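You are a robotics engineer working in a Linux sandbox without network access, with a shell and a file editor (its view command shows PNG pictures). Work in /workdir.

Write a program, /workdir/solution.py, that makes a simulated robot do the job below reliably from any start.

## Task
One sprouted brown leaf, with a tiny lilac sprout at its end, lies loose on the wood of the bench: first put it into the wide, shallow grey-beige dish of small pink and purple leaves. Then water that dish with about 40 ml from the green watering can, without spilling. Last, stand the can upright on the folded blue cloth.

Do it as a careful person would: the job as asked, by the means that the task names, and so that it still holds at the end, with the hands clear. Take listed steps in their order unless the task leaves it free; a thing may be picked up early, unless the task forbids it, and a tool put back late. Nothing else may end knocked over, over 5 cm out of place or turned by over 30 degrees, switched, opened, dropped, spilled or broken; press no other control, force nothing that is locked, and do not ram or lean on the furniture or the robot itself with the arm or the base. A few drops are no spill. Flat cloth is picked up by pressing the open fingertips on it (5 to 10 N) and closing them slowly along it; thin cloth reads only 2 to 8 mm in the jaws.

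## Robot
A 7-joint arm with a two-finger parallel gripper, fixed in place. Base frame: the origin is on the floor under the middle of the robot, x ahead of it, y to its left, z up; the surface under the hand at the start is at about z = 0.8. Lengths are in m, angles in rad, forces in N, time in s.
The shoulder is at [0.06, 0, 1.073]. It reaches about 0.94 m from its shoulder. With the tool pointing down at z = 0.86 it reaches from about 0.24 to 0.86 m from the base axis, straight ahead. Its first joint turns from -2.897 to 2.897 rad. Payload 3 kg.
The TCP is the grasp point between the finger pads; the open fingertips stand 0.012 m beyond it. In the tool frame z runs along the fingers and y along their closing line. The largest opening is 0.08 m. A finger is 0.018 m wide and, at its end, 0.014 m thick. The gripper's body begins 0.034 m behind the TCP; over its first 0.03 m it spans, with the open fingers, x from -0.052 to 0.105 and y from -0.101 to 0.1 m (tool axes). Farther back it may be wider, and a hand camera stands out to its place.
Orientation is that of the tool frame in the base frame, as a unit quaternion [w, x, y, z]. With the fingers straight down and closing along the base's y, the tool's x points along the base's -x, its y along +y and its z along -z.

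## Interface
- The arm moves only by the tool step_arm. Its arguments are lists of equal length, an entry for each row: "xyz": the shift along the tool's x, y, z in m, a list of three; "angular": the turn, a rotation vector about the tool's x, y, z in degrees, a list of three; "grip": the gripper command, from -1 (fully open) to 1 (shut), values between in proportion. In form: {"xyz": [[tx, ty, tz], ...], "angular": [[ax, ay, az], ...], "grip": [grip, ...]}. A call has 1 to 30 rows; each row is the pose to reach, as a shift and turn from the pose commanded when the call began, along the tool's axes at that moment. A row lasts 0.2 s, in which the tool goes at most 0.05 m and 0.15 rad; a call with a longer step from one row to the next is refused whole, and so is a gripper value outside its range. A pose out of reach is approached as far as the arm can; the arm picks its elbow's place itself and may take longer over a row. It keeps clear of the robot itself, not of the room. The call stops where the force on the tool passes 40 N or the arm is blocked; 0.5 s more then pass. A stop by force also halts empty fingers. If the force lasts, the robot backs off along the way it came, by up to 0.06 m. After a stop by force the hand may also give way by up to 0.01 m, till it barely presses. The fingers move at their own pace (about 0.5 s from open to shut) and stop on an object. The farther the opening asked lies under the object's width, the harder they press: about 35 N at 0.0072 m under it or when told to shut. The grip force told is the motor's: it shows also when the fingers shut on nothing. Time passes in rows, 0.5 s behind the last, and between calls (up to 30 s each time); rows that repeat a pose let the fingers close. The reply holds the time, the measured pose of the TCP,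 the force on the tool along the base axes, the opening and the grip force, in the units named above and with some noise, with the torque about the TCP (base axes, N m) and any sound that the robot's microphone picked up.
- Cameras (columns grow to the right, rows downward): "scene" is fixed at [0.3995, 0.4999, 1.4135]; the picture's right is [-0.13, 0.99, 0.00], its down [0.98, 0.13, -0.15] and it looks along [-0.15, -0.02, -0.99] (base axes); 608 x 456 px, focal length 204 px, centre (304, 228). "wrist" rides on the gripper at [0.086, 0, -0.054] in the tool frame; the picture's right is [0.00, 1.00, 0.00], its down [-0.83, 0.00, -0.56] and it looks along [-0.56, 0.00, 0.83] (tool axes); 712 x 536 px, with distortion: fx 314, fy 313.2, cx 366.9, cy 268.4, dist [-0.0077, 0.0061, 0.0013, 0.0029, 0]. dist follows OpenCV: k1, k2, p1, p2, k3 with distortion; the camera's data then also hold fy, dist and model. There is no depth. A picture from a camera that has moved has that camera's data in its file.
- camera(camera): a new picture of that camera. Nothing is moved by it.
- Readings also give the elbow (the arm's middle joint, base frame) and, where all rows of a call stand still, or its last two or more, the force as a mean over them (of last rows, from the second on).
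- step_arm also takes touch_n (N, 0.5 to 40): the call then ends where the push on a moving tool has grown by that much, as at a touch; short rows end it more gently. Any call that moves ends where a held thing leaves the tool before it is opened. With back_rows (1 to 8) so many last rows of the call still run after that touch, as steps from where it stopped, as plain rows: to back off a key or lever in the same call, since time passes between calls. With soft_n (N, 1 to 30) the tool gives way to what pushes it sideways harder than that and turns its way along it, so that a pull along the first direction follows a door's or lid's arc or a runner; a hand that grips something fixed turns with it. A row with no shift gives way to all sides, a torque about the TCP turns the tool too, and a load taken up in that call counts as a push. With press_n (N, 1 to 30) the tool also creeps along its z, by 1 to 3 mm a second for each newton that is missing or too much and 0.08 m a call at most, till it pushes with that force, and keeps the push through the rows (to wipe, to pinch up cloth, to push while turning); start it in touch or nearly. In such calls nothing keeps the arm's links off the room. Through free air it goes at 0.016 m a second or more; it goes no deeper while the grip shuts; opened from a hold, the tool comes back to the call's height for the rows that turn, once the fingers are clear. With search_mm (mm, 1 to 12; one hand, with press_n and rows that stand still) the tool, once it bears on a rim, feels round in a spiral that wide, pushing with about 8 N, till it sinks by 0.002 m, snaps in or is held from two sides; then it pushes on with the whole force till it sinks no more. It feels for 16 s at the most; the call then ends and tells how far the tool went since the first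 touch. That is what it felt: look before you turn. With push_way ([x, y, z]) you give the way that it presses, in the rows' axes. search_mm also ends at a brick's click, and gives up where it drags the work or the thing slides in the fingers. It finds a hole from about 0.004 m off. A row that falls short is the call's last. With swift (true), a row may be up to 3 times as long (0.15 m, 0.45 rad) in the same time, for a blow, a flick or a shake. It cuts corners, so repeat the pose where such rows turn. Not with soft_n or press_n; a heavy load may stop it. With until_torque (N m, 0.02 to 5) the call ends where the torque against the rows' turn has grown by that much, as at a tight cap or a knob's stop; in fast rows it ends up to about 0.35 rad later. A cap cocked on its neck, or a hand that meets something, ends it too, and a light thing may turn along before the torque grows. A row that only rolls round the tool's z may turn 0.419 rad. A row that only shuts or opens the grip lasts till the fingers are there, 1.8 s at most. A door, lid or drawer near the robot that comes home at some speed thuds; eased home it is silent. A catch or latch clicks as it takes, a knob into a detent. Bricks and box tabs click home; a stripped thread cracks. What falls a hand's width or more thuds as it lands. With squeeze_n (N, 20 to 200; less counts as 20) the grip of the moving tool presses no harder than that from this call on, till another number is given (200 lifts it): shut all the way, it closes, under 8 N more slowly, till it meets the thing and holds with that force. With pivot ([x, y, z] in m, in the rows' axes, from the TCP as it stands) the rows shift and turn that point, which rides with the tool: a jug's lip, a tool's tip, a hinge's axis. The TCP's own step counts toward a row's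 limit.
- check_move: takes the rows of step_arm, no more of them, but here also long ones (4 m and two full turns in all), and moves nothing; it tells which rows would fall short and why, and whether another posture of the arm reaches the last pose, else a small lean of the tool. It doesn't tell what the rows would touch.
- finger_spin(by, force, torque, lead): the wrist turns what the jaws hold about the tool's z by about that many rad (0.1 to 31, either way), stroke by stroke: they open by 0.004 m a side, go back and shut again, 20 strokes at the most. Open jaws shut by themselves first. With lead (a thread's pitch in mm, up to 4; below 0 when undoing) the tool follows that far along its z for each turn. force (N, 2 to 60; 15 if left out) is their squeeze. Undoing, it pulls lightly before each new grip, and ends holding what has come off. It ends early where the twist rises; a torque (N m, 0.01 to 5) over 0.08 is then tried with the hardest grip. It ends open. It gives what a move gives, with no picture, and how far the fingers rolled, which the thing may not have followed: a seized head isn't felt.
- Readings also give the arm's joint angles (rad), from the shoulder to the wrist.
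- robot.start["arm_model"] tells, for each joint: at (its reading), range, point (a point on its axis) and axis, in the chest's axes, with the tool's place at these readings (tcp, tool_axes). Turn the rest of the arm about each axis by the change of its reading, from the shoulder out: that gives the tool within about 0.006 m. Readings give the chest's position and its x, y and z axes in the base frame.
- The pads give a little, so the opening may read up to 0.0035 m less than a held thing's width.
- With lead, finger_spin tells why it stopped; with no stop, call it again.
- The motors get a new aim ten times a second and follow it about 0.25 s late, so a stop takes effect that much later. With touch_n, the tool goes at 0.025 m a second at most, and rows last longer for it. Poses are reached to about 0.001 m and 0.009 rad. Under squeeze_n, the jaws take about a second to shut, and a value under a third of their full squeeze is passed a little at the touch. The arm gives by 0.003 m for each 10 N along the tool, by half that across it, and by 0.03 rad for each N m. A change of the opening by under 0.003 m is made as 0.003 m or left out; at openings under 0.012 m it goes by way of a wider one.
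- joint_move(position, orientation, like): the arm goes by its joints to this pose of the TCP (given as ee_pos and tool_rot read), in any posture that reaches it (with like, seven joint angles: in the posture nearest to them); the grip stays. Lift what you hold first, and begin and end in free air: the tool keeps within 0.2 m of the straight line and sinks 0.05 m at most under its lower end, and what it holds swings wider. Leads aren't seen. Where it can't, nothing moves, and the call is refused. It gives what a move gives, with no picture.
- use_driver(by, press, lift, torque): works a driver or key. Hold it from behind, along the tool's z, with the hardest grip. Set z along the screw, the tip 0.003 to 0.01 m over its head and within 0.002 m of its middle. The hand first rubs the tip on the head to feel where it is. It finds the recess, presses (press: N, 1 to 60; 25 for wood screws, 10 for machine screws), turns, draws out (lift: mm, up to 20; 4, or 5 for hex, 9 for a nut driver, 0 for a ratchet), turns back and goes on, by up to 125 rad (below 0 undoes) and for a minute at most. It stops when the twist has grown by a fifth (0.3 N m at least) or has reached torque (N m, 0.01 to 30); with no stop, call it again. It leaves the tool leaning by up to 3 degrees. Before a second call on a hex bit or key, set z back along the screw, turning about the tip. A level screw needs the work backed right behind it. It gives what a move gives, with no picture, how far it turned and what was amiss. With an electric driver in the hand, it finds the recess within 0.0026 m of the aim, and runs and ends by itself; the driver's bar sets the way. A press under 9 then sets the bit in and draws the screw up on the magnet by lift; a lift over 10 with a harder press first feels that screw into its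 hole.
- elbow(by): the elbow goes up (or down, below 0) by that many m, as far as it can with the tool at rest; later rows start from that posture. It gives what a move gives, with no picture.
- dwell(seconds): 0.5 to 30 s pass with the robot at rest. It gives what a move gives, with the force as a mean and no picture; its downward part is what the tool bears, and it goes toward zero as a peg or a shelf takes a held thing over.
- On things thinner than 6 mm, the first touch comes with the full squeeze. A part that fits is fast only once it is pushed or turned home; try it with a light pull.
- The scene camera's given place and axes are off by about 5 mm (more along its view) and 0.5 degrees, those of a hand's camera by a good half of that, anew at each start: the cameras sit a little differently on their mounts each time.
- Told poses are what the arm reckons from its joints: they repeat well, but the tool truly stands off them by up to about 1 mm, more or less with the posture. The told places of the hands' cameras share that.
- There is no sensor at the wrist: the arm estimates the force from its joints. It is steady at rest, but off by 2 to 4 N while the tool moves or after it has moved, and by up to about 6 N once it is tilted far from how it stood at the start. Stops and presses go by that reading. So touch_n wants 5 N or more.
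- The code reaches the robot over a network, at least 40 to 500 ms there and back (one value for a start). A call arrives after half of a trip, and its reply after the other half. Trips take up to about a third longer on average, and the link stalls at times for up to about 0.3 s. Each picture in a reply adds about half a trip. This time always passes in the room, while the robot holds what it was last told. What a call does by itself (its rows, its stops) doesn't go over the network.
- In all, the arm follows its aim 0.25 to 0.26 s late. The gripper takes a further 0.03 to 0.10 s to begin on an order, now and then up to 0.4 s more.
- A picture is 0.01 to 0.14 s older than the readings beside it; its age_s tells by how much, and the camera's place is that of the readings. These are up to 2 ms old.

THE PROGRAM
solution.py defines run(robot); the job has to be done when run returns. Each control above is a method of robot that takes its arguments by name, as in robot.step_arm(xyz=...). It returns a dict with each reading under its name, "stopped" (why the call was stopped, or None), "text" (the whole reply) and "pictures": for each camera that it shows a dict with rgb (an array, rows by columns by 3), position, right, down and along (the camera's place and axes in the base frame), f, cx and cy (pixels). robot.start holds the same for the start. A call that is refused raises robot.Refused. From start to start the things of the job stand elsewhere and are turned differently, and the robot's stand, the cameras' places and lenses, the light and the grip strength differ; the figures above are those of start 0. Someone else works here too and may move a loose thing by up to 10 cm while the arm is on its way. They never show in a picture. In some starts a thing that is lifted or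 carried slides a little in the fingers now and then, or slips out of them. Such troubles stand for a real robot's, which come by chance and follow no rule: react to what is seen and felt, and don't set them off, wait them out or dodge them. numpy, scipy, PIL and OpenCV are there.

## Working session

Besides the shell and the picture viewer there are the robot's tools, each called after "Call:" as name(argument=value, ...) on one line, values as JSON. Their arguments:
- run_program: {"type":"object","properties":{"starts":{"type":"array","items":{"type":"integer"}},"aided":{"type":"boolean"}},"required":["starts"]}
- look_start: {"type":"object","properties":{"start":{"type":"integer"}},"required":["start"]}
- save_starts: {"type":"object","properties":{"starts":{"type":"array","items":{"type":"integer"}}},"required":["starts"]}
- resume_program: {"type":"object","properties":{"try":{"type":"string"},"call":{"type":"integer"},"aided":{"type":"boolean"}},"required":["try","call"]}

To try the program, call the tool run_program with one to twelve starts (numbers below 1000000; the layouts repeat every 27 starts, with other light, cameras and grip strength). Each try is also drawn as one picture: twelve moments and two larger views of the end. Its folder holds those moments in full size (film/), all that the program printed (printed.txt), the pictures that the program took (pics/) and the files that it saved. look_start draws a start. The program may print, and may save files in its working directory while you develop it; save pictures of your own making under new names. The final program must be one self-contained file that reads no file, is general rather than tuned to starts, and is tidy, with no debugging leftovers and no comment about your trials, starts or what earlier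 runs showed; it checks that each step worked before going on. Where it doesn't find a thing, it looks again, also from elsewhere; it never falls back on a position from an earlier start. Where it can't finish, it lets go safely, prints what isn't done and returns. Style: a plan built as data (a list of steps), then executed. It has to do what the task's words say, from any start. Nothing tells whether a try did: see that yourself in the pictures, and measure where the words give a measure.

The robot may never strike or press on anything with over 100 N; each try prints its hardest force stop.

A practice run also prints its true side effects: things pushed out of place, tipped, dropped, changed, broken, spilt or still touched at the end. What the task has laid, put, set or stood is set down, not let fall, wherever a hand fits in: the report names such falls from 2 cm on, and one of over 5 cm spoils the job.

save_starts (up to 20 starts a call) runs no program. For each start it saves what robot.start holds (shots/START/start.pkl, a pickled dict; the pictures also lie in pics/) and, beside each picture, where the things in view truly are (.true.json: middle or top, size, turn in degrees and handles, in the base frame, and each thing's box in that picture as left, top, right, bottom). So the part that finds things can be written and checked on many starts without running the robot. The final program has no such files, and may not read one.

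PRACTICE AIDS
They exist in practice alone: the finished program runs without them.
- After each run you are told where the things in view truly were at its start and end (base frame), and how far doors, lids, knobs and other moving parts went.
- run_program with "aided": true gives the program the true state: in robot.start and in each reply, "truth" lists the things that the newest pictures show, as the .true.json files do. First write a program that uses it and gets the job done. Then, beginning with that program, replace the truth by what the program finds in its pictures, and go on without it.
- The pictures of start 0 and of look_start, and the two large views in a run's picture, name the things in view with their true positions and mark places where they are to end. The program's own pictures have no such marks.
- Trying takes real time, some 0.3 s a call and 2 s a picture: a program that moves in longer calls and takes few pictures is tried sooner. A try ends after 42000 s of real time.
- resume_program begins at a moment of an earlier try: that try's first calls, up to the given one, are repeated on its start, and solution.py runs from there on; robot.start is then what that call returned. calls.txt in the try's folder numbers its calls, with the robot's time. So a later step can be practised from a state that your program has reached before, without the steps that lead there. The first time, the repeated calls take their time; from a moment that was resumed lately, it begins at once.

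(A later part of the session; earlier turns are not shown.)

```bash
cd /workdir && cat dev/p5.py dev/p6.py
```

```text
# ------------------------------------------------------------ the can in the hand

class Water:
    """The water in the can."""

    WALL = np.array([0.0644, 0.0439])
    FLOOR = 0.0024
    LIP = np.array([0.187, 0.0, 0.167])

    @classmethod
    def volume(cls, pose, level):
        """Millilitres in a can in this pose, filled to this height in the room."""
        z = np.linspace(cls.FLOOR, 0.11, 110)
        a, b = (np.interp(z, Can.BODY[:, 0], half - half[2]) + wall for half, wall in zip(Can.BODY.T[1:], cls.WALL))
        slope = np.maximum(np.hypot(a * pose[2, 0], b * pose[2, 1]), 1e-3)
        cut = np.clip((level - pose[2, 3] - z * pose[2, 2]) / slope, -1, 1)
        return 1e6 * np.trapezoid(a * b * (math.pi / 2 + np.arcsin(cut) + cut * np.sqrt(1 - cut * cut)), z)

    @classmethod
    def level(cls, pose, volume):
        return brentq(lambda level: cls.volume(pose, level) - volume, pose[2, 3] - 0.1, pose[2, 3] + 0.2)

    @classmethod
    def onset(cls, volume):
        """The tilt at which this much water reaches the spout's lip."""
        def excess(tilt):
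            pose = turn(Y_AXIS, tilt)
            return volume - cls.volume(pose, apply(pose, cls.LIP)[2])
        return brentq(excess, 0, 80 * DEG)

    @classmethod
    def edge(cls, pose, level, ring):
        """Points of the water's edge on the wall and floor, and the way out of the water at each."""
        points = ring * [*cls.WALL, 0]
        points[:, 2] = (level - apply(pose, points)[:, 2]) / pose[2, 2]
        dry = np.maximum(cls.FLOOR - points[:, 2:], 0)
        uphill = pose[2, :3] * [1, 1, 0]
        points += dry * (UP - uphill * pose[2, 2] / (uphill @ uphill + 1e-9))
        outward = np.where(dry > 0, uphill, ring / [*cls.WALL, 1])
        return points, outward / np.linalg.norm(outward, axis=1, keepdims=True)


class Gauge:
    """Reads how the can hangs and how full it is, from the edges of its neck, its shoulder and the water."""

    RING = circle(1, 120)
    NECK = RING * [0.0386, 0.02745, 0] + [0.00045, 0, 0.1172]
    SHOULDER = body_rings(resampled(1000 * Can.BODY[11:18] + [0, -0.5, 1.07], 24, smooth=False), 120)
    CHANNELS = [[1, -2, 1], [-0.7, 1.4, -0.7], [1, -1.3, 1]]
    PLAY = np.array([0.003, 0.003, 0.003, 0.05, 0.1, 0.03])

    def __init__(self, view, pose, volume):
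        self.view = view
        self.first = pose, Water.level(pose, volume) - pose[2, 3]
        change = np.zeros(7)
        for reach in (12, 6, 3, 3):
            self.trace(change, reach)
            change = least_squares(lambda c: np.r_[self.misses(c)[self.found], c], change,
                                   loss="cauchy", f_scale=max(reach / 4, 0.75), max_nfev=10).x
        self.pose, level = self.state(change)
        _, shoulder, water = np.split(self.found & (abs(self.misses(change)) < 1), 3)
        self.fits = shoulder.sum() > 0.85 * max(np.split(self.shown, 3)[1].sum(), 20)
        self.volume = Water.volume(self.pose, level) if water.sum() >= 12 else None

    def state(self, change):
        """The can's pose, turned about its handle, and the water's level."""
        pose, depth = self.first
        pose = pose @ about(Can.HOLD, nudge(change[:6] * self.PLAY))
        return pose, pose[2, 3] + depth + 0.02 * change[6]

    def edges(self, change):
        """Points of the three edges in the room, and points just outside them."""
        pose, level = self.state(change)
        water, outward = Water.edge(pose, level, self.RING)
        points = np.vstack([self.NECK, self.shoulder, water])
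        return apply(pose, points), apply(pose, points + 0.001 * np.vstack([self.RING, self.RING, outward]))

    def trace(self, change, reach):
        """Seeks each edge within reach pixels across its expected line."""
        view, pose = self.view, self.state(change)[0]
        spread = view.project(apply(pose, self.SHOULDER)) - view.project(apply(pose, 0.085 * UP))
        self.shoulder = self.SHOULDER[np.linalg.norm(spread, axis=2).argmax(0), np.arange(len(self.RING))]
        points, outside = self.edges(change)
        pixels = view.project(points)
        self.normals = view.project(outside) - pixels
        self.normals /= np.linalg.norm(self.normals, axis=1, keepdims=True)

        (neck, _, water), (neck_pixels, _, water_pixels) = np.split(points, 3), np.split(pixels, 3)
        handle = grown(view.cover(apply(pose, segments(Can.PARTS[1][8:]))), 4)
        self.shown = (pick(handle, pixels) < 0.5) & np.r_[
            pick(grown(~view.cover([water]), 3), neck_pixels) < 0.5,
            (self.RING[:, 0] > -0.2) & (abs(self.shoulder[:, 1]) > 0.02),
            pick(grown(~view.cover([neck]), 4), water_pixels) < 0.5]

        steps = np.arange(-reach - 1.5, reach + 1.51, 0.25)
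        lines = np.split(pixels[:, None] + steps[:, None] * self.normals[:, None], 3)
        profiles = np.vstack([pick(view.rgb @ mix, part) for mix, part in zip(self.CHANNELS, lines)])
        falls = np.nan_to_num(profiles[:, :-12] - profiles[:, 12:])
        near_peak = abs(np.arange(falls.shape[1]) - falls.argmax(1)[:, None]) < 12
        weights = np.maximum(falls - falls.max(1, keepdims=True) / 2, 0) * near_peak + 1e-9
        self.seen = pixels + (weights @ steps[6:-6] / weights.sum(1))[:, None] * self.normals
        self.found = self.shown & (falls.max(1) > 5)

    def misses(self, change):
        return ((self.view.project(self.edges(change)[0]) - self.seen) * self.normals).sum(1)

    @classmethod
    def read(cls, view, pose, volume):
        """A settled reading of a can that may have swung in the jaws; None if its edges aren't found."""
        for swing in (0, 6, -6, 12, -12, 18, 24):
            reading = cls(view, pose @ about(Can.HOLD, turn(Y_AXIS, swing * DEG)), volume)
            if reading.fits:
                for _ in range(2):
                    reading = cls(view, reading.pose, reading.volume or volume)
                return reading
        return None


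# -------------------------------------------------------------- room and routes

class Room:
    """What stands where, and which ways are open to the hand."""

    REACH, CELL = 1.2, 0.01
    TALL = BENCH + 0.2    # taken as the height of everything that isn't seen to be bare wood
    POLE = np.array([-0.13, 0.16])
    HAND = np.array([[[-0.010, 0.040, -0.034], [0.010, 0.060, 0.012]],
                     [[-0.010, -0.060, -0.034], [0.010, -0.040, 0.012]],
                     [[-0.052, -0.101, -0.064], [0.105, 0.101, -0.034]],
                     [[-0.060, -0.105, -0.140], [0.125, 0.105, -0.064]],
                     [[-0.070, -0.070, -0.300], [0.070, 0.070, -0.140]]])
    HAND_POINTS = HAND[:, :1] + np.diff(HAND, axis=1) * list(product((0, 0.5, 1), (0, 0.5, 1), (0, 1)))
    CAN_POINTS = Can.SKIN[np.linspace(0, len(Can.SKIN) - 1, 12 * 18).astype(int)].reshape(12, 18, 3)
    FOOTPRINTS = {"dish": DISH_RADIUS + 0.02, "cloth": 0.13, "can": 0.09, "leaf": 0.04}

    def __init__(self, arm):
        self.arm = arm
        self.foot = np.array([*arm.model.shoulder[:2], BENCH])
        self.cells = grid(self.foot, self.REACH, self.CELL)
        self.bare = np.zeros(self.cells.shape[:2], bool)
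        self.places = {}
        self.on_bench = []

    def add(self, view):
        near = np.linalg.norm(self.cells - view.pose[:3, 3], axis=2) < 1.1
        self.bare |= near & (view.sample(view.wood, self.cells) > 0.9)

    def note(self, name, place):
        self.places[name] = place
        self.on_bench.extend(apply(place, circle(0.02, 4))[:, :2])
        self.bare |= np.linalg.norm((self.cells - place[:3, 3])[..., :2], axis=2) < self.FOOTPRINTS[name]

    def surface(self, place):
        """The level on which a thing at this place stands."""
        return CLOTH_TOP if "cloth" in self.places and apart(place, self.places["cloth"]) < 0.08 else BENCH

    def bare_around(self, points):
        """Level distance from the points to the nearest unknown thing; below 0 over it."""
        bare = cv2.medianBlur(self.bare.astype(np.uint8), 5) > 0
        field = self.CELL * (distance_transform_edt(bare) - distance_transform_edt(~bare))
        return np.nan_to_num(pick(field, ((points - self.cells[0, 0]) / self.CELL)[..., 1::-1]))

    def crowding(self, tools, grip):
        """By how much the hand, and a can held in this grip, come too near to things at these poses."""
        parts = self.HAND_POINTS if grip is None else np.vstack([self.HAND_POINTS,
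                                                                 apply(inverse(grip), self.CAN_POINTS)])
        points = np.einsum("nij,pkj->npki", tools[:, :3, :3], parts) + tools[:, None, None, :3, 3]
        posts = [(self.foot[:2], 0.12, 2.0, 0.035), (self.POLE, 0.04, 2.0, 0.035)]
        posts += [(self.places[name][:2, 3], radius, top, 0.022) for name, radius, top in
                  (("dish", DISH_RADIUS, DISH_RIM), ("cloth", 0.11, CLOTH_TOP)) if name in self.places]
        things = [(np.linalg.norm(points[..., :2] - middle, axis=-1) - radius, top, margin)
                  for middle, radius, top, margin in posts]
        total = 0
        for side, top, margin in things + [(self.bare_around(points), self.TALL, 0.035)]:
            gaps = outside(np.stack([side, points[..., 2] - top], -1)).min(2)
            total += np.maximum(margin - gaps, 0).sum(1)
        return total

    def gap_to_can(self, tools):
        """Distance between the hand at these poses and the standing can."""
        if "can" not in self.places:
            return np.ones(len(tools))
        skin = apply(self.places["can"], self.CAN_POINTS.reshape(-1, 3))
        skin = np.einsum("nji,nkj->nki", tools[:, :3, :3], skin - tools[:, None, :3, 3])[:, :, None]
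        return outside(np.maximum(self.HAND[:, 0] - skin, skin - self.HAND[:, 1])).min((1, 2))

    def meets_dish(self, tools):
        """Tells for each of these poses whether the hand would touch the dish."""
        if "dish" not in self.places:
            return np.zeros(len(tools), bool)
        points = np.array([apply(tool, self.HAND_POINTS.reshape(-1, 3)) for tool in tools])
        over = np.linalg.norm(points[..., :2] - self.places["dish"][:2, 3], axis=2) < DISH_RADIUS + 0.003
        return (over & (points[..., 2] < DISH_RIM + 0.003)).any(1)

    def rate(self, paths, grip, q=None):
        """Costs of tool paths (n x k poses), by crowding and by the joints' room; over 100 out of reach."""
        paths = np.asarray(paths)
        q = self.arm.model.postures(paths[:, 0]) if q is None else q
        margins = self.arm.model.margins(paths, q)
        tools, shape = paths.reshape(-1, 4, 4), paths.shape[:2]
        gaps = self.gap_to_can(tools).reshape(shape) if grip is None else np.ones(shape)
        crowding = self.crowding(tools, grip).reshape(shape) + 10 * np.maximum(0.02 - gaps, 0)
        return (20 * (crowding.max(1) + crowding.mean(1)) + 0.1 * np.linalg.norm(q - self.arm.joints, axis=-1)
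                + 4 * np.maximum(0.3 - margins, 0) + 100 * (margins < 0.1) + 100 * (margins < 0)
                + 100 * (gaps.min(1) < 0.008))

    def ranked(self, paths, costs, grip):
        """Indices of the paths that are in reach, the best first."""
        rates = self.rate(paths, grip) + costs
        self.last = np.sort(rates)[:3]
        return [k for k in np.argsort(rates) if rates[k] < 100]

    def best(self, paths, costs, grip):
        ranked = self.ranked(paths, costs, grip)
        if not ranked:
            raise Trouble("the place is out of reach")
        return ranked[0]

    def polar(self, pose):
        """Bearing, distance and height of a tool pose about the robot, then its yaw and its lean."""
        out = pose[:3, 3] - self.foot
        *_, z, w = Rotation.from_matrix((pose @ inverse(DOWN))[:3, :3]).as_quat()
        yaw = 2 * math.atan2(z, w)
        lean = rotvec(turn(UP, -yaw) @ pose @ inverse(DOWN))
        return np.array([bearing(out), math.hypot(*out[:2]), out[2], yaw, *lean[:2]])

    def from_polar(self, way, distance, height, yaw, *lean):
        place = self.foot + distance * heading(way) + height * UP
        return shift(place) @ turn(UP, yaw) @ nudge([0, 0, 0, *lean, 0]) @ DOWN

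    def route(self, goal, grip):
        """Tool poses on the best way round the robot to a goal. A held can keeps its tilt on it."""
        a, b = self.polar(self.arm.pose), self.polar(goal)
        roll = self.arm.model.postures(goal[None])[0, 6] - self.arm.joints[6]
        yaw = a[3] + b[0] - a[0] - roll
        b[3] = yaw + wrap(b[3] - yaw)
        ways = [[a, b]]
        for rise, distance in product((0, 0.06, 0.13), (1.0, 0.65, 0.5)):
            over = [np.r_[p[:2], max(a[2], b[2]) + rise, p[3:]] for p in (a, b)]
            near = [np.r_[p[0], min(p[1], distance), p[2:]] for p in over]
            ways += [[a, *near, b], [a, over[0], *near, over[1], b]]
        paths, lengths = [], []
        for corners in map(np.array, ways):
            legs = np.linalg.norm(np.diff(corners, axis=0) * [0.6, 1, 1, 0.2, 0.2, 0.2], axis=1) + 1e-6
            along = make_interp_spline(np.r_[0, np.cumsum(legs)], corners, k=1)
            paths.append([self.from_polar(*p) for p in along(np.linspace(0, legs.sum(), 31)[1:])])
            lengths.append(legs.sum())
        rates = self.rate(paths, grip, self.arm.joints) + np.array(lengths)
        self.last = rates.argmin(), rates.min(), lengths[rates.argmin()]
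        return paths[rates.argmin()]

    def free_spots(self):
        """Places on the bare wood between the things that were found on the bench."""
        known = np.array(self.on_bench)
        middle = (known.min(0) + known.max(0)) / 2
        spots = grid([*middle, BENCH], 0.4, 0.05).reshape(-1, 3)
        return spots[(Delaunay(known).find_simplex(spots[:, :2]) >= 0) & (self.bare_around(spots) > 0.07)]


def outside(excess):
    """Distance to a box, from how far a point stands out of it along each axis; below 0 within."""
    return np.linalg.norm(np.maximum(excess, 0), axis=-1) + np.minimum(excess.max(-1), 0)
```

```bash
cd /workdir && sed -n 1,330p dev/p7.py
```

```text
# ---------------------------------------------------------------------- the job

DOSE = 40.0
DROOP = 22 * DEG    # the can's own tilt when it hangs by the pouring grip, well short of pouring
HOVER = shift([0, 0, -0.075])
SIGHT_LINE = shift([0.086, 0, -0.054]) @ axes([-0.44, 0, 0.9], -X_AXIS)    # from the camera, clear of the fingers
SURVEY = [(0.386, 0.416, 0, (80, 45, 10, -25, -60)),    # the hand's distance, height, inward lean and bearings
          (0.45, 0.36, 22, (90, 55, 20, -15, -50)),
          (0.55, 0.35, 0, (97, 62, 27, -8, -43, -78))]
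THINGS = ("dish", "leaf", "can", "cloth")
WIDTHS = {"leaf": (0.042, 0.058), "can": (0.010, 0.024)}
HELD_LEAF = list(product((-0.025, 0.025), (-0.03, 0.03), (-0.01, 0.012)))


def raised(pose, height):
    return shift(height * UP) @ pose


def tips_at(height, pitch):
    """Pose of a tool that points down, pitched about its closing line, with its tips at a height."""
    below = 0.012 * math.cos(pitch) + 0.009 * abs(math.sin(pitch))
    return shift((height + below) * UP) @ turn(Y_AXIS, -pitch) @ DOWN


def handle_grip(point, pitch, lean=0.0, yaw=math.pi):
    """The tool's pose in the can's frame. With this yaw the camera looks into the can from the spout's side."""
    return shift(point) @ turn(Y_AXIS, -pitch) @ turn(X_AXIS, lean) @ turn(UP, yaw) @ DOWN @ shift(0.002 * UP)


def options(make, cost, *values):
    """What `make` gives for each mix of the values, and the cost of each."""
    mixes = list(product(*values))
    return np.array([make(*mix) for mix in mixes]), np.array([cost(*mix) for mix in mixes], float)


@dataclass(frozen=True)
class Hold:
    """A way to take a thing. All poses are in the thing's frame."""
    thing: str
    grips: np.ndarray    # of the tool
    costs: np.ndarray
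    lift: tuple = (shift(0.04 * UP),)    # of the thing on its way up

    def paths(self, place):
        """For each grip, the tool's poses on the way down and up again."""
        return np.stack([place @ self.grips @ HOVER, place @ self.grips, place @ self.lift[-1] @ self.grips], -3)


# The leaf is taken from sprout to tip: that way it neither rolls nor cracks.
LEAF_HOLD = Hold("leaf", *options(
    lambda side, skew, pitch: shift([-0.004, 0.001, 0]) @ turn(UP, (side + skew) * DEG) @ tips_at(0.0015, pitch * DEG),
    lambda side, skew, pitch: abs(skew - 6) / 10 + abs(pitch) / 20,
    (90, -90), (6, 0, 12), (0, -10, 10, -20, 20)))

# For pouring the can is held behind its middle, and so it is rocked up over its toe.
POURING_HOLD = Hold("can", *options(
    lambda pitch: handle_grip(Can.HOLD, pitch * DEG),
    lambda pitch: abs(pitch - 16) / 10,
    (16, 19, 22)),
    lift=tuple(about(Can.TOE + 0.09 * UP, turn(Y_AXIS, tilt)) for tilt in np.linspace(0, DROOP, 7)[1:]))

CARRYING_HOLD = Hold("can", *options(
    lambda pitch, lean, yaw: handle_grip(Can.BALANCE, pitch * DEG, lean * DEG, yaw),
    lambda pitch, lean, yaw: abs(pitch) / 50 + abs(lean) / 6,
    range(-50, 51, 10), range(-30, 31, 5), (0, math.pi)))


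class Job:
    def __init__(self, robot):
        self.arm = Arm(robot)
        self.room = Room(self.arm)
        self.places = self.room.places
        self.held = None           # the name of the thing in the jaws
        self.grip = None           # the tool's pose in the frame of the held can
        self.hang = None           # the can's pose in the tool's frame, where the gauge can see it
        self.volume = 300.0        # millilitres in the can: a guess till the gauge has read it
        self.full = None           # millilitres in the can before the pouring
        self.poured = 0.0
        self.dish_before = None    # a view of the dish without the leaf
        self.losses = Counter()    # how often each thing has left the jaws

    # Moving and looking

    def move(self, path, slack=0.0, **pace):
        """Follows a path to within a slack of its end. It goes on where a soft thing only stirs in the jaws."""
        for _ in range(5):
            arrived = self.arm.follow(path, **pace) or gap(self.arm.pose, path[-1])[0] < slack
            why = self.arm.reading["stopped"] or "out of reach"
            self.check_hold()
            if arrived:
                return
            if "left the tool" not in why:
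                break
            path = path[np.argmin([sum(gap(self.arm.pose, pose)) for pose in path]):]
        raise Trouble(f"the arm stopped short ({why})")

    def travel(self, goal):
        pace = dict(speed=0.15, spin=0.5) if self.held else {}
        self.move(self.room.route(goal, self.grip), **pace)
        self.arm.raise_elbow()

    def view(self):
        """A picture of the bench, with what the hand holds left out."""
        view = self.arm.view()
        if self.held == "can":
            view.clear &= ~grown(Can.mask(view, view.tool @ inverse(self.grip)), 8)
        elif self.held == "leaf":
            view.clear &= ~view.cover([apply(view.tool, HELD_LEAF)])
        self.room.add(view)
        return view

    def find(self, name, views, middle, reach):
        """Tells whether the thing is seen within reach of a point, and notes its place."""
        if name == "leaf":
            place = find_leaf(views, middle, reach, self.places["dish"]) if "dish" in self.places else None
        else:
            place = {"dish": find_dish, "can": find_can, "cloth": find_cloth}[name](views, middle, reach)
        if name == "can" and place is not None and abs(self.room.surface(place) - place[2, 3]) > 0.01:
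            place = Can.fit(views, upright(place, self.room.surface(place)))
        if place is not None:
            self.room.note(name, place)
        return place is not None

    def search(self, *names):
        """Looks over the bench till the places of these things are known. Tells whether they are."""
        def missing():
            return [name for name in names if name not in self.places]

        def promise(way):
            known = [self.arm.pose, *self.places.values()]
            return sum(abs(way * DEG - bearing(pose[:3, 3] - self.room.foot)) for pose in known)

        if missing() and self.held == "can":
            self.park_can()
        for distance, height, lean, ways in SURVEY:
            views, ways = [], list(ways)
            while ways and missing():
                way = min(ways, key=promise)
                ways.remove(way)
                self.travel(self.room.from_polar(way * DEG, distance, height, way * DEG, 0, lean * DEG))
                views.append(self.view())
                for name in missing():
                    self.find(name, views, self.room.foot, 1.05)
        return not missing()

    def locate(self, *names):
        if not self.search(*names):
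            raise Trouble(f"no {' and no '.join(name for name in names if name not in self.places)} is to be seen")

    def vantages(self, name):
        """Tool poses that give a good view of a thing, and the cost of each."""
        place = self.places[name]
        if self.held == "can":
            spot = shift([*place[:2, 3], BENCH + 0.275])
            return options(lambda way, side: self.carrying(spot @ turn(UP, way * DEG) @ shift([0.06, side, 0])),
                           lambda way, side: 0, range(0, 360, 15), (-0.21, 0.21))
        target = apply(place, [0.04, 0, 0.1] if name == "can" else [0, 0, 0])
        out = bearing(target - self.room.foot)

        def look(side, dip):
            way = heading(out + side * DEG)
            along = way * math.cos(dip * DEG) - UP * math.sin(dip * DEG)
            return shift(target - 0.36 * along) @ axes(along, UP) @ inverse(SIGHT_LINE)

        return options(look, lambda side, dip: abs(side) / 100 + abs(dip - 62) / 30,
                       (0, -35, 35, -70, 70), (45, 58, 70, 85))

    def look_at(self, name):
        """Finds a thing anew from nearby, as it may have been moved; from other sides too if need be."""
        self.locate(name)
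        poses, costs = self.vantages(name)
        tried = []
        for pose in poses[self.room.ranked(poses[:, None], costs, self.grip)]:
            if len(tried) < 3 and all(gap(pose, other)[0] > 0.1 for other in tried):
                tried.append(pose)
                self.travel(pose)
                if self.hang is not None:
                    self.gauge()
                view = self.view()
                if self.find(name, [view], self.places[name][:3, 3], 0.16):
                    return view
        del self.places[name]
        raise Trouble(f"the {name} isn't where it was")

    # Taking and letting go

    def grips_in_reach(self, hold):
        paths = hold.paths(self.places[hold.thing])
        return hold.grips[self.room.ranked(paths, hold.costs + 100 * self.room.meets_dish(paths[:, 1]), None)]

    def grip_for(self, hold):
        """One of the three best grips in reach: after each loss, the next."""
        grips = self.grips_in_reach(hold)[:3]
        if not len(grips):
            raise Trouble(f"the {hold.thing} is out of reach")
        return grips[self.losses[hold.thing] % len(grips)]

    def sight(self, name):
        """Tells whether the thing under the hand still lies as it was noted, and notes how it lies."""
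        place, views = self.places[name], [self.view()]
        if name == "leaf":
            seen = find_leaf(views, place[:3, 3], 0.16, self.places["dish"])
        else:
            seen = Can.fit(views, place)
        if seen is None:
            self.look_at(name)
            return False
        self.room.note(name, seen)
        distance, angle = gap(place, seen)
        return distance < 0.012 and angle < (0.35 if name == "leaf" else 0.07)

    def take(self, hold, shut):
        """Sights a thing from just above, grips it and lifts it."""
        name = hold.thing
        for _ in range(5):
            grip = self.grip_for(hold)
            self.travel(self.places[name] @ grip @ HOVER)
            if self.sight(name):
                break
        else:
            raise Trouble(f"the {name} isn't seen clearly")
        place = self.places[name]
        self.move([place @ grip @ shift(-0.04 * UP), place @ grip], speed=0.05, touch_n=12)
        shut()
        self.held = name
        self.grip = grip if name == "can" else None
        self.hang = inverse(grip) if hold is POURING_HOLD else None
        self.check_hold()
        self.move([place @ step @ grip for step in hold.lift], speed=0.05, spin=0.2)

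    def holding(self):
        """Tells whether the jaws press on a thing of the right width. A light touch is read again."""
        narrowest, widest = WIDTHS.get(self.held, (0, 0))
        for _ in range(4):
            if not narrowest < self.arm.width < widest or self.arm.squeeze > 0.35:
                break
            self.arm.rest(0.5)
        return narrowest < self.arm.width < widest and self.arm.squeeze > 0.35

    def check_hold(self):
        if self.held and not self.holding():
            raise Trouble(f"the {self.held} isn't in the fingers")

    def let_go(self, opening=Arm.OPENING):
        """Opens the fingers and draws them clear."""
        self.arm.jaws(opening, rows=4)
        self.held = self.grip = self.hang = None
        self.arm.follow([self.arm.pose @ HOVER], speed=0.08)
        if opening < Arm.OPENING:
            self.arm.jaws(Arm.OPENING)

    def recover(self):
        """After a trouble: keeps what is still held, with the can off the brink, or else frees the hand."""
        if self.holding():
            if self.hang is not None:
                self.let_hang()
            return
        if self.held:
            self.losses[self.held] += 1
            under = self.arm.pose if self.grip is None else self.can_pose()
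            self.places[self.held] = upright(under, self.room.surface(under))
        self.let_go()

    def put_away(self):
        """Sets down whatever is still held."""
        if self.held == "can":
            self.park_can()
        elif self.held == "leaf":
            home = self.places["leaf"] @ self.grip_for(LEAF_HOLD)
            self.travel(home @ HOVER)
            self.arm.follow([raised(home, 0.003)], speed=0.03, touch_n=6)
            self.let_go()

    # The leaf

    def look_into_dish(self):
        self.dish_before = self.look_at("dish")

    def pinch_leaf(self):
        for width in (0.051, 0.0478):
            self.arm.jaws(width, rows=1)
            self.arm.rest(1.0)
            if self.arm.squeeze > 0.6:
                return

    def push_leaf(self):
        """Pushes the leaf away from the dish with one of the open fingers."""
        def stroke(way, aside, length):
            start = self.places["leaf"] @ turn(UP, way * DEG) @ shift(aside * X_AXIS) @ tips_at(0.002, 0)
            end = start @ shift(length * Y_AXIS)
            return [start @ HOVER, start, end, end @ HOVER]

        paths, costs = options(stroke, lambda way, aside, length: 100 * abs(aside),
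                               range(0, 360, 10), (0, -0.01, 0.01), (-0.11, 0.11))
        costs += [20 * max(0.3 - apart(end, self.places["dish"]), 0) for end in paths[:, 2]]
        path = paths[self.room.best(paths, costs + 100 * self.room.meets_dish(paths[:, 1]), None)]
        self.travel(path[0])
        self.move(path[1:3], speed=0.05, touch_n=12)
        self.move(path[3:], speed=0.08)
        self.look_at("leaf")

    def free_leaf(self):
        """Makes room for the fingers where the leaf lies close by the dish or the can."""
        if self.held == "can":
            self.park_can()
        if self.held or len(self.grips_in_reach(LEAF_HOLD)):
            return
        self.look_at("leaf")
        if apart(self.places["leaf"], self.places["dish"]) < DISH_RADIUS + 0.07:
            self.push_leaf()
        else:
            self.move_can()

    def pick_leaf(self):
        if self.held != "leaf":
            self.take(LEAF_HOLD, self.pinch_leaf)

    def bring_leaf_to_dish(self):
        """Carries the leaf, low over the rim, to above its place. Gives the tool's pose at that place."""
        dish = self.places["dish"]
        out = upright(dish, 0) @ turn(UP, bearing(dish[:3, 3] - self.room.foot))
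        goals, costs = options(
            lambda short, pitch, yaw: (out @ shift([-short, 0, 0]) @ tips_at(DISH_LEAVES + 0.003, pitch * DEG)
                                       @ turn(UP, yaw)),
            lambda short, pitch, yaw: 20 * short + pitch / 30,
            (0, 0.02, 0.04, 0.06), (0, 7, 14, 21, 28), (0, math.pi))
        goal = goals[self.room.best(np.stack([raised(goals, 0.034), goals, goals @ HOVER], 1), costs, None)]
        self.travel(raised(goal, 0.034))
        return goal
```

```bash
cd /workdir && sed -n 331,600p dev/p7.py; cat dev/x_fault.py; cat dev/trace.py; cat dev/dbg.py; cat dev/t27.py
```

```text
    def lay_leaf(self):
        goal = self.bring_leaf_to_dish()
        if not unmoved(self.dish_before, self.view(), self.places["dish"]):
            self.look_into_dish()
            goal = self.bring_leaf_to_dish()
        self.move([goal], slack=0.012, speed=0.03, touch_n=8)
        self.places["leaf"] = upright(self.arm.pose, BENCH)
        self.let_go(self.arm.width + 0.016)

    def leaf_in_dish(self):
        known = self.held != "leaf" and {"leaf", "dish"} <= self.places.keys()
        return known and apart(self.places["leaf"], self.places["dish"]) < DISH_RADIUS

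    def check_leaf(self):
        """The dish shows something new where the leaf was let go, or else no leaf is left on the bench."""
        if not self.leaf_in_dish():
            raise Trouble("the leaf isn't in the dish")
        self.travel(self.dish_before.tool)
        if changed(self.dish_before, self.view(), self.places["dish"], self.places["leaf"]) < 0.4:
            del self.places["leaf"]
            if self.search("leaf"):
                raise Trouble("the leaf lies beside the dish")

    # The can

    def can_pose(self):
        return self.arm.pose @ inverse(self.grip)

    def droop(self):
        return 0 if self.hang is None else DROOP

    def carrying(self, handle, tilt=None):
        """The tool's pose that has the can's handle at an upright pose, with the can tilted about it."""
        return handle @ turn(Y_AXIS, self.droop() if tilt is None else tilt) @ shift(-Can.HOLD) @ self.grip

    def move_can(self):
        if self.held != "can":
            self.look_at("can")
            self.take(CARRYING_HOLD, lambda: self.arm.jaws(0, rows=6, squeeze_n=20))
        self.park_can()

    def take_can(self):
        """Takes the can afresh, so that the gauge sees into it; stands it nearer first if need be."""
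        if self.held != "can":
            self.look_at("can")
        if self.held == "can" or not len(self.grips_in_reach(POURING_HOLD)):
            self.move_can()
            self.look_at("can")
        self.take(POURING_HOLD, lambda: self.arm.jaws(0, rows=6, squeeze_n=200))
        self.let_hang()

    def hold_can(self):
        if self.hang is None:
            self.take_can()

    def gauge(self):
        """Notes how the can hangs and how full it is. Gives its tilt, and whether the water was seen."""
        for _ in range(3):
            reading = Gauge.read(self.arm.view(), self.arm.pose @ self.hang, self.volume)
            if reading is not None:
                break
            self.arm.rest(1.0)
        else:
            raise Trouble("the can doesn't hang as it should")
        self.hang = inverse(self.arm.pose) @ reading.pose
        self.grip = handle_grip(Can.HOLD, self.pitch())
        self.volume = reading.volume or self.volume
        return tilt_of(reading.pose), reading.volume is not None

    def pitch(self):
        """How far the hand is pitched against the can that hangs in it."""
        return math.atan2(self.hang[2, 0], -self.hang[2, 2])

    def tip(self, angle, point=Can.HOLD, lift=0.0):
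        """Tips the can's spout down by an angle, about a point of the can."""
        start = raised(self.can_pose(), lift)
        self.move([start @ about(point, turn(Y_AXIS, share * angle)) @ self.grip for share in (0, 0.3, 0.6, 1)],
                  spin=0.2)

    def tip_on(self, angle):
        """Tips on by a few degrees at most, as the can may swing ahead in the jaws."""
        if self.pitch() < 8 * DEG:
            raise Trouble("the can doesn't tip with the hand")
        self.tip(min(angle, 5 * DEG))

    def let_hang(self):
        """Brings the can to the tilt in which it hardly twists in the jaws."""
        can = self.can_pose()
        lack = self.room.surface(can) + 0.225 - apply(can, Can.HOLD)[2]
        if lack > 0:
            self.move([raised(self.arm.pose, lack)], speed=0.05)
        for _ in range(8):
            short = DROOP - self.gauge()[0]
            if short < 2 * DEG:
                break
            self.tip_on(short)
        self.tip(min(short, 0))

    def water_left(self):
        """Millilitres in the can at rest, as a mean of several readings."""
        volumes = []
        for _ in range(4):
            self.arm.rest(0.8)
            if self.gauge()[1]:
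                volumes.append(self.volume)
        if len(volumes) < 3:
            raise Trouble("the water in the can isn't seen")
        return np.median(volumes)

    def pouring_place(self):
        """The tool's pose for pouring, and one farther on, from which the camera sees into the dish."""
        dish = self.places["dish"]
        out = upright(dish, BENCH + 0.25) @ turn(UP, bearing(dish[:3, 3] - self.room.foot))
        handles, costs = options(lambda way, short: out @ turn(UP, way * DEG) @ shift([-0.172 - short, 0, 0]),
                                 lambda way, short: abs(way) / 60 + 15 * short,
                                 range(-50, 31, 10), (0.01, 0.025, 0.04, 0.055))
        steepest = Water.onset(max(self.volume - DOSE, 5)) + 3 * DEG
        paths = np.stack([self.carrying(handles), self.carrying(handles @ shift(0.07 * X_AXIS)),
                          self.carrying(handles, steepest)], 1)
        return paths[self.room.best(paths, costs, self.grip), :2]

    def bring_can_to_dish(self):
        for _ in range(2):
            before = self.look_at("dish")
            place, farther = self.pouring_place()
            self.travel(farther)
            if unmoved(before, self.view(), self.places["dish"]):
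                break
        self.travel(place)

    def tip_to_brink(self):
        """Tips the can till the water stands just under the spout's lip, and measures it there."""
        for _ in range(12):
            self.arm.rest(0.8)
            tilt, seen = self.gauge()
            short = Water.onset(self.volume if seen else self.water_left()) - 2.5 * DEG - tilt
            if short < 0.7 * DEG:
                self.volume = self.water_left()
                self.full = self.full or self.volume
                return
            self.tip_on(short)
        raise Trouble("the can doesn't tip with the hand")

    def pour(self):
        """Tips on in small steps, each time till the flow ends, and back once the dose is out."""
        goal, volumes, waited = self.full - DOSE, [self.volume] * 2, 3
        for _ in range(150):
            tilt, seen = self.gauge()
            volumes.append(self.volume)
            flow = max(volumes[-3] - volumes[-1], 0) / 2
            if self.volume - 0.6 * flow < goal + 2.5 or not seen or tilt > Water.onset(max(goal, 5)) + 3 * DEG:
                break
            if waited >= 3 and flow < 0.6:
                step = np.clip((self.volume - goal) / 45, 0.15, 0.7) * DEG
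                self.tip_on(max(step, Water.onset(self.volume) - 2 * DEG - tilt))
                waited = 0
            self.arm.rest(0.6)
            waited += 1
        self.tip(-4 * DEG)
        self.poured = self.full - self.water_left()
        self.let_hang()

    def check_water(self):
        if self.poured < 0.85 * DOSE:
            raise Trouble("the dish hasn't got its water")
        print(f"Poured {self.poured:.0f} ml.")

    def set_down(self, goals, costs):
        """Stands the can at the best of these poses, toe first and by touch, and lets go."""
        leaning, standing = goals @ about(Can.TOE, turn(Y_AXIS, self.droop())) @ self.grip, goals @ self.grip
        paths = np.stack([raised(leaning, 0.03), leaning, standing, standing @ HOVER], 1)
        self.travel(paths[self.room.best(paths, costs, self.grip), 0])
        level = goals[0, 2, 3]

        def clearance():
            return apply(self.can_pose(), Can.SKIN)[:, 2].min() - level

        for _ in range(6):
            self.arm.follow([raised(self.arm.pose, -clearance() - 0.008)], speed=0.012, touch_n=7)
            self.check_hold()
            tilt = 0 if self.hang is None else self.gauge()[0]
            if abs(tilt) > 2.5 * DEG:
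                self.tip(-tilt, point=np.sign(tilt) * Can.TOE, lift=0.003)
            elif clearance() < 0.012:
                break
        if clearance() > 0.02:
            raise Trouble("the can doesn't get down onto its place")
        self.room.note("can", upright(self.can_pose(), level))
        self.let_go()

    def park_can(self):
        """Stands the can on bare wood, where it can be taken for pouring."""
        spots, here = self.room.free_spots(), self.can_pose()
        if not len(spots):
            spots = self.places["can"][None, :3, 3]
        goals, costs = options(lambda spot, way: shift(spot) @ turn(UP, way * DEG),
                               lambda spot, way: (3 * math.dist(spot, spots.mean(0))
                                                  + 0.1 * abs(wrap(way * DEG - bearing(here[:3, 0])))),
                               spots, range(0, 360, 30))
        if "leaf" in self.places and not self.leaf_in_dish():
            to_leaf = (inverse(goals) @ self.places["leaf"])[:, None, :2, 3] - Can.CORE[:, :2]
            costs += 50 * np.maximum(0.17 - np.linalg.norm(to_leaf, axis=2).min(1), 0)
        self.set_down(goals, costs + self.room.rate(POURING_HOLD.paths(goals[:, None])[:, 0], POURING_HOLD.grips[0]))

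    def stand_can(self):
        self.look_at("cloth")
        self.set_down(*options(lambda way: self.places["cloth"] @ turn(UP, way * DEG) @ shift([-0.008, 0, 0]),
                               lambda way: 0, range(0, 360, 10)))

    def check_can(self):
        if self.held or "can" not in self.places:
            raise Trouble("the can isn't on the cloth")
        view = self.look_at("can")
        if not on_cloth(view, self.places["can"]):
            raise Trouble("the can doesn't stand in the middle of the cloth")


# --------------------------------------------------------------------- the plan

@dataclass(frozen=True)
class Step:
    aim: str
    things: tuple
    actions: tuple
    check: Callable
    tries: int = 8


PLAN = [
    Step("put the leaf into the dish", ("dish", "leaf"),
         (Job.look_into_dish, Job.free_leaf, Job.pick_leaf, Job.lay_leaf), Job.check_leaf),
    Step("water the dish", ("dish", "can"),
         (Job.take_can, Job.bring_can_to_dish, Job.tip_to_brink, Job.pour), Job.check_water),
    Step("stand the can on the cloth", ("can", "cloth"),
         (Job.hold_can, Job.stand_can), Job.check_can),
]


def attempt(robot, job, *actions):
    """Runs the actions in turn. Tells whether all of them worked."""
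    try:
        for action in actions:
            action(job)
    except (Trouble, robot.Refused, ValueError) as trouble:    # the last: a fit that breaks down
        print(f"Trouble: {trouble}.")
        return False
    return True


def carry_out(robot, job, step):
    for _ in range(step.tries):
        if not attempt(robot, job, methodcaller("locate", *step.things), *step.actions):
            attempt(robot, job, Job.recover)
        if attempt(robot, job, step.check):
            return True
    return False


def run(robot):
    job = Job(robot)
    attempt(robot, job, methodcaller("locate", *THINGS))
    for number, step in enumerate(PLAN):
        if not carry_out(robot, job, step):
            attempt(robot, job, Job.put_away)
            print("Not done: " + "; ".join(left.aim for left in PLAN[number:]) + ".")
            return
    print("Done.")

# fault injection (dev only): a step that never works
def never(job):
    raise Trouble("forced")
_run2=run
def run(robot):
    global PLAN
    if robot.start['ee_pos'][1]>0.3: PLAN=[Step(PLAN[0].aim,PLAN[0].things,PLAN[0].actions[:3]+(Job.bring_leaf_to_dish,never),PLAN[0].check,2)]+PLAN[1:]
    else: PLAN=[Step(PLAN[1].aim,PLAN[1].things,PLAN[1].actions[:3]+(never,),PLAN[1].check,2)]+PLAN[2:]
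    _run2(robot)

LOG=open('log.txt','w'); STACK=[]; JOB=[]
np.set_printoptions(precision=3,suppress=True,linewidth=200)
def log(*a): print('%6.1f'%JOB[0].arm.reading['clock'],' '*len(STACK),*a,file=LOG,flush=True)
def ps(P): return 'None' if P is None else '(%.3f %.3f %.3f h%.0f)'%(*P[:3,3],bearing(P[:3,0])/DEG)
def wrapm(cls,name,after=None,enter=False):
    f=getattr(cls,name)
    def g(self,*a,**k):
        if enter: name=='search' and all(x in self.places for x in a) or log('>',name,*[getattr(x,'thing',x) for x in a if isinstance(x,(str,Hold))])
        STACK.append(name)
        try: r=f(self,*a,**k)
        except Trouble as e:
            if not hasattr(e,'told'): e.told=1; log('!!',name,e)
            raise
        finally: STACK.pop()
        if after: after(self,r,*a,**k)
        return r
    setattr(cls,name,g)
def err(name,P):
    t=thing(REC['pics'][-1].get('truth'),NAMES[name])
    if not t or P is None: return ''
    T=can_pose(t) if name=='can' else shift(t['centre'])@turn(UP,t['yaw']*DEG)
    return 'err %s %.0f'%(np.round(apply(inverse(T),P[:3,3])[:2]*1000),wrap(bearing(P[:3,0])-bearing(T[:3,0]))/DEG)
for n in 'search push_leaf let_hang lift_can look_into_dish move_can check_water bring_leaf_to_dish look_at take let_go recover put_away pick_leaf lay_leaf take_can bring_can_to_dish tip_to_brink pour set_down park_can stand_can check_can check_leaf'.split():
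    if hasattr(Job,n): wrapm(Job,n,enter=True)
wrapm(Job,'find',lambda s,r,name,*a: log('find',name,r and ps(s.places[name]),r and err(name,s.places[name]),find_dish.last if name=='dish' else ''))
wrapm(Job,'sight',lambda s,r,name: log('sight',name,r,ps(s.places[name]),err(name,s.places[name])))
wrapm(Job,'gauge',lambda s,r: log('gauge tilt %.1f V %.1f %s pitch %.1f off %s Fz %s'%(r[0]/DEG,s.volume,'' if r[1] else 'UNSEEN',math.atan2(s.hang[2,0],-s.hang[2,2])/DEG,np.round((inverse(s.hang)[:3,3]-s.grip[:3,3])*1000),s.arm.reading.get('mean force',[0,0,None])[2])))
wrapm(Job,'tip',lambda s,r,a,**k: log('tip %.2f'%(a/DEG),k or ''))
wrapm(Job,'travel',lambda s,r,g: log('travel',np.round(s.room.polar(g)/[DEG,.01,.01,DEG,DEG,DEG]),'route %d cost %.2f len %.2f'%s.room.last,'q',np.round(s.arm.joints,2)))
wrapm(Room,'ranked',lambda s,r,p,*a: log('ranked',len(r),'of',len(p),r[:1] and int(r[0]),np.round(s.last,2)))
wrapm(Arm,'send',lambda s,r,p,**k: (not r or k) and log('send',r,k,'z %.4f aim %.4f'%(s.pose[2,3],p[-1][2,3]),'w',s.width,s.reading['gripper_force'],'F',s.reading['ft_force'],s.reading['stopped'] or '',[x for x in s.reading if 'reach' in x or 'sound' in x or 'hear' in x] or ''))
wrapm(Job,'pinch_leaf',lambda s,r: log('pinch',s.arm.width,s.arm.squeeze))
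wrapm(Job,'holding',lambda s,r: s.held=='leaf' and log('holding',r,s.arm.width,s.arm.squeeze))
_re=Arm.raise_elbow
def re_(s):
    q=s.joints; P=s.pose; _re(s)
    if abs(q[2])>0.35: log('elbow',np.round(s.joints,2),np.round(gap(P,s.pose),4),s.reading['stopped'] or '')
Arm.raise_elbow=re_
_oc=on_cloth
def on_cloth(view,can):
    blue = np.where(grown(Can.mask(view, can), 2), np.nan, view.blue)
    log('on_cloth',np.array([mean_seen(view.sample(blue, [*can[:2, 3], CLOTH_TOP] + circle(r, 72))) for r in (0.06,0.07,0.08,0.14,0.155)])); return _oc(view,can)
_um=unmoved
def unmoved(before,after,dish):
    patch = grid([*dish[:2, 3], DISH_SOIL + 0.004], 0.1, 0.002)
    old, new = (convolve(view.sample(view.lighter, patch), np.ones((5, 5))) for view in (before, after))
    both = np.isfinite(old + new)
    log('unmoved %.2f %.2f'%(both.mean(),np.corrcoef(old[both], new[both])[0, 1] if both.sum()>9 else -9)); return _um(before,after,dish)
_ch=changed
def changed(*a):
    r=_ch(*a); log('changed',r); return r
PLAN=[Step(s.aim,s.things,tuple(getattr(Job,a.__name__) for a in s.actions),getattr(Job,s.check.__name__),s.tries) for s in PLAN]
_run=run; _init=Job.__init__
def init(self,robot):
    _init(self,robot); JOB.append(self); cam=robot.camera
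    def camera(**k):
        res=cam(**k); p=dict(res['pictures'][k['camera']]); A=self.arm
        p.update(truth=res.get('truth'),tag='/'.join(STACK),pose=A.pose,reading={k:v for k,v in A.reading.items() if k not in('pictures','truth')},grip=self.grip,hang=self.hang,volume=self.volume,places=dict(self.places))
        p['n']=len(REC['pics']); p['rgb']=cv2.imencode('.png',np.asarray(p['rgb']))[1] if 'pour' not in STACK or len(REC['pics'])%4==0 else None
        REC['pics'].append(p); return res
    robot.camera=camera
Job.__init__=init
def run(robot):
    try: _run(robot)
    finally:
        REC['bare']=JOB[0].room.bare; pickle.dump(REC,open('rec.pkl','wb'))

import pickle,time
REC={'pics':[],'log':[]}
def thing(tr,name):
    for t in tr or []:
        if t['name']==name: return t
def can_pose(t,z=0.8):
    return shift([t['centre'][0],t['centre'][1],z])@turn(UP,math.radians(t['yaw'])+math.pi)@shift([-0.049,0,0])
NAMES={'can':'watering can','leaf':'sprouted brown leaf','dish':'leaf dish','cloth':'folded cleaning cloth'}
exec(open('dev/load.py').read())
import json
np.set_printoptions(precision=1,suppress=True)
from multiprocessing import Pool
def desc(v,P):
    F=Can.fit([v],P,True)
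    if F is None: return [99]*6
    return [math.acos(min(F[2,2],1))/DEG,1000*(F[2,3]-P[2,3]),*(1000*(apply(F,Can.HOLD)-apply(P,Can.HOLD)))[[2]],1000*apart(F@shift(Can.HOLD),P@shift(Can.HOLD)),Can.match([v],F)/Can.match([v],P),1000*(apply(F,Can.SKIN)[:,2].min()-P[2,3])]
def work(f):
    out=[]
    for p in pickle.load(open(f,'rb'))['pics']:
        tag=p['tag']
        if p['rgb'] is None or p.get('grip') is not None or not ('can' in tag and tag.endswith(('look_at','sight'))): continue
        pl=p['places'].get('can')
        if pl is None or 'start120' in f: continue
        v=V(p); P=Can.fit([v],pl)
        if P is not None: out.append([tag.endswith('sight')+2*('check' in tag)]+desc(v,P))
    return out
if len(sys.argv)<2:
  with Pool(2) as P: R=np.array(sum(P.map(work,sorted(glob.glob('runs/029_start*/rec.pkl')+glob.glob('runs/032_start*/rec.pkl'))),[]))
  for c,n in enumerate(['look','sight','cloth']):
    r=R[R[:,0]==c,1:]; print(n,len(r),*[f'{k} {np.percentile(r[:,i]*(100 if k=="match" else 1),[0,50,90,100])}' for i,k in enumerate(['tilt','dz','hold dz','hold dxy','match','low'])])
d='runs/036_start24316'
calls=[int(l.split()[0]) for l in open(d+'/calls.txt') if 'camera' in l]; files=sorted(glob.glob(d+'/pics/*_wrist.png'))[1:]
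st=json.load(open(d+'/pics/000_wrist.json')); rel=inverse(shift([0.1728,0,0])) 
def FV(n):
    f=files[calls.index(n)]; j=json.load(open(f[:-3]+'json')); j['rgb']=cv2.imread(f)[...,::-1]
    cam=shift(j['position'])@axes(j['along'],np.array(j['right']))
    return View(j,cam@inverse(shift([0.086,0,-0.054])@axes([-0.56,0,0.83],Y_AXIS)),0.08)
for n in (135,137,142,144,147,149,151,157,162,164,224,226,230):
    v=FV(n); P=find_can([v],np.array([0.3,0.33,0.8]),0.16)
    if P is None: print(n,None); continue
    F=Can.fit([v],P,True); print(n,'upright hold',apply(P,Can.HOLD)*1000,'free',F is not None and apply(F,Can.HOLD)*1000,F is not None and F[2,:2]/DEG,np.array(desc(v,P))[[0,4,5]]*[1,100,1])
```

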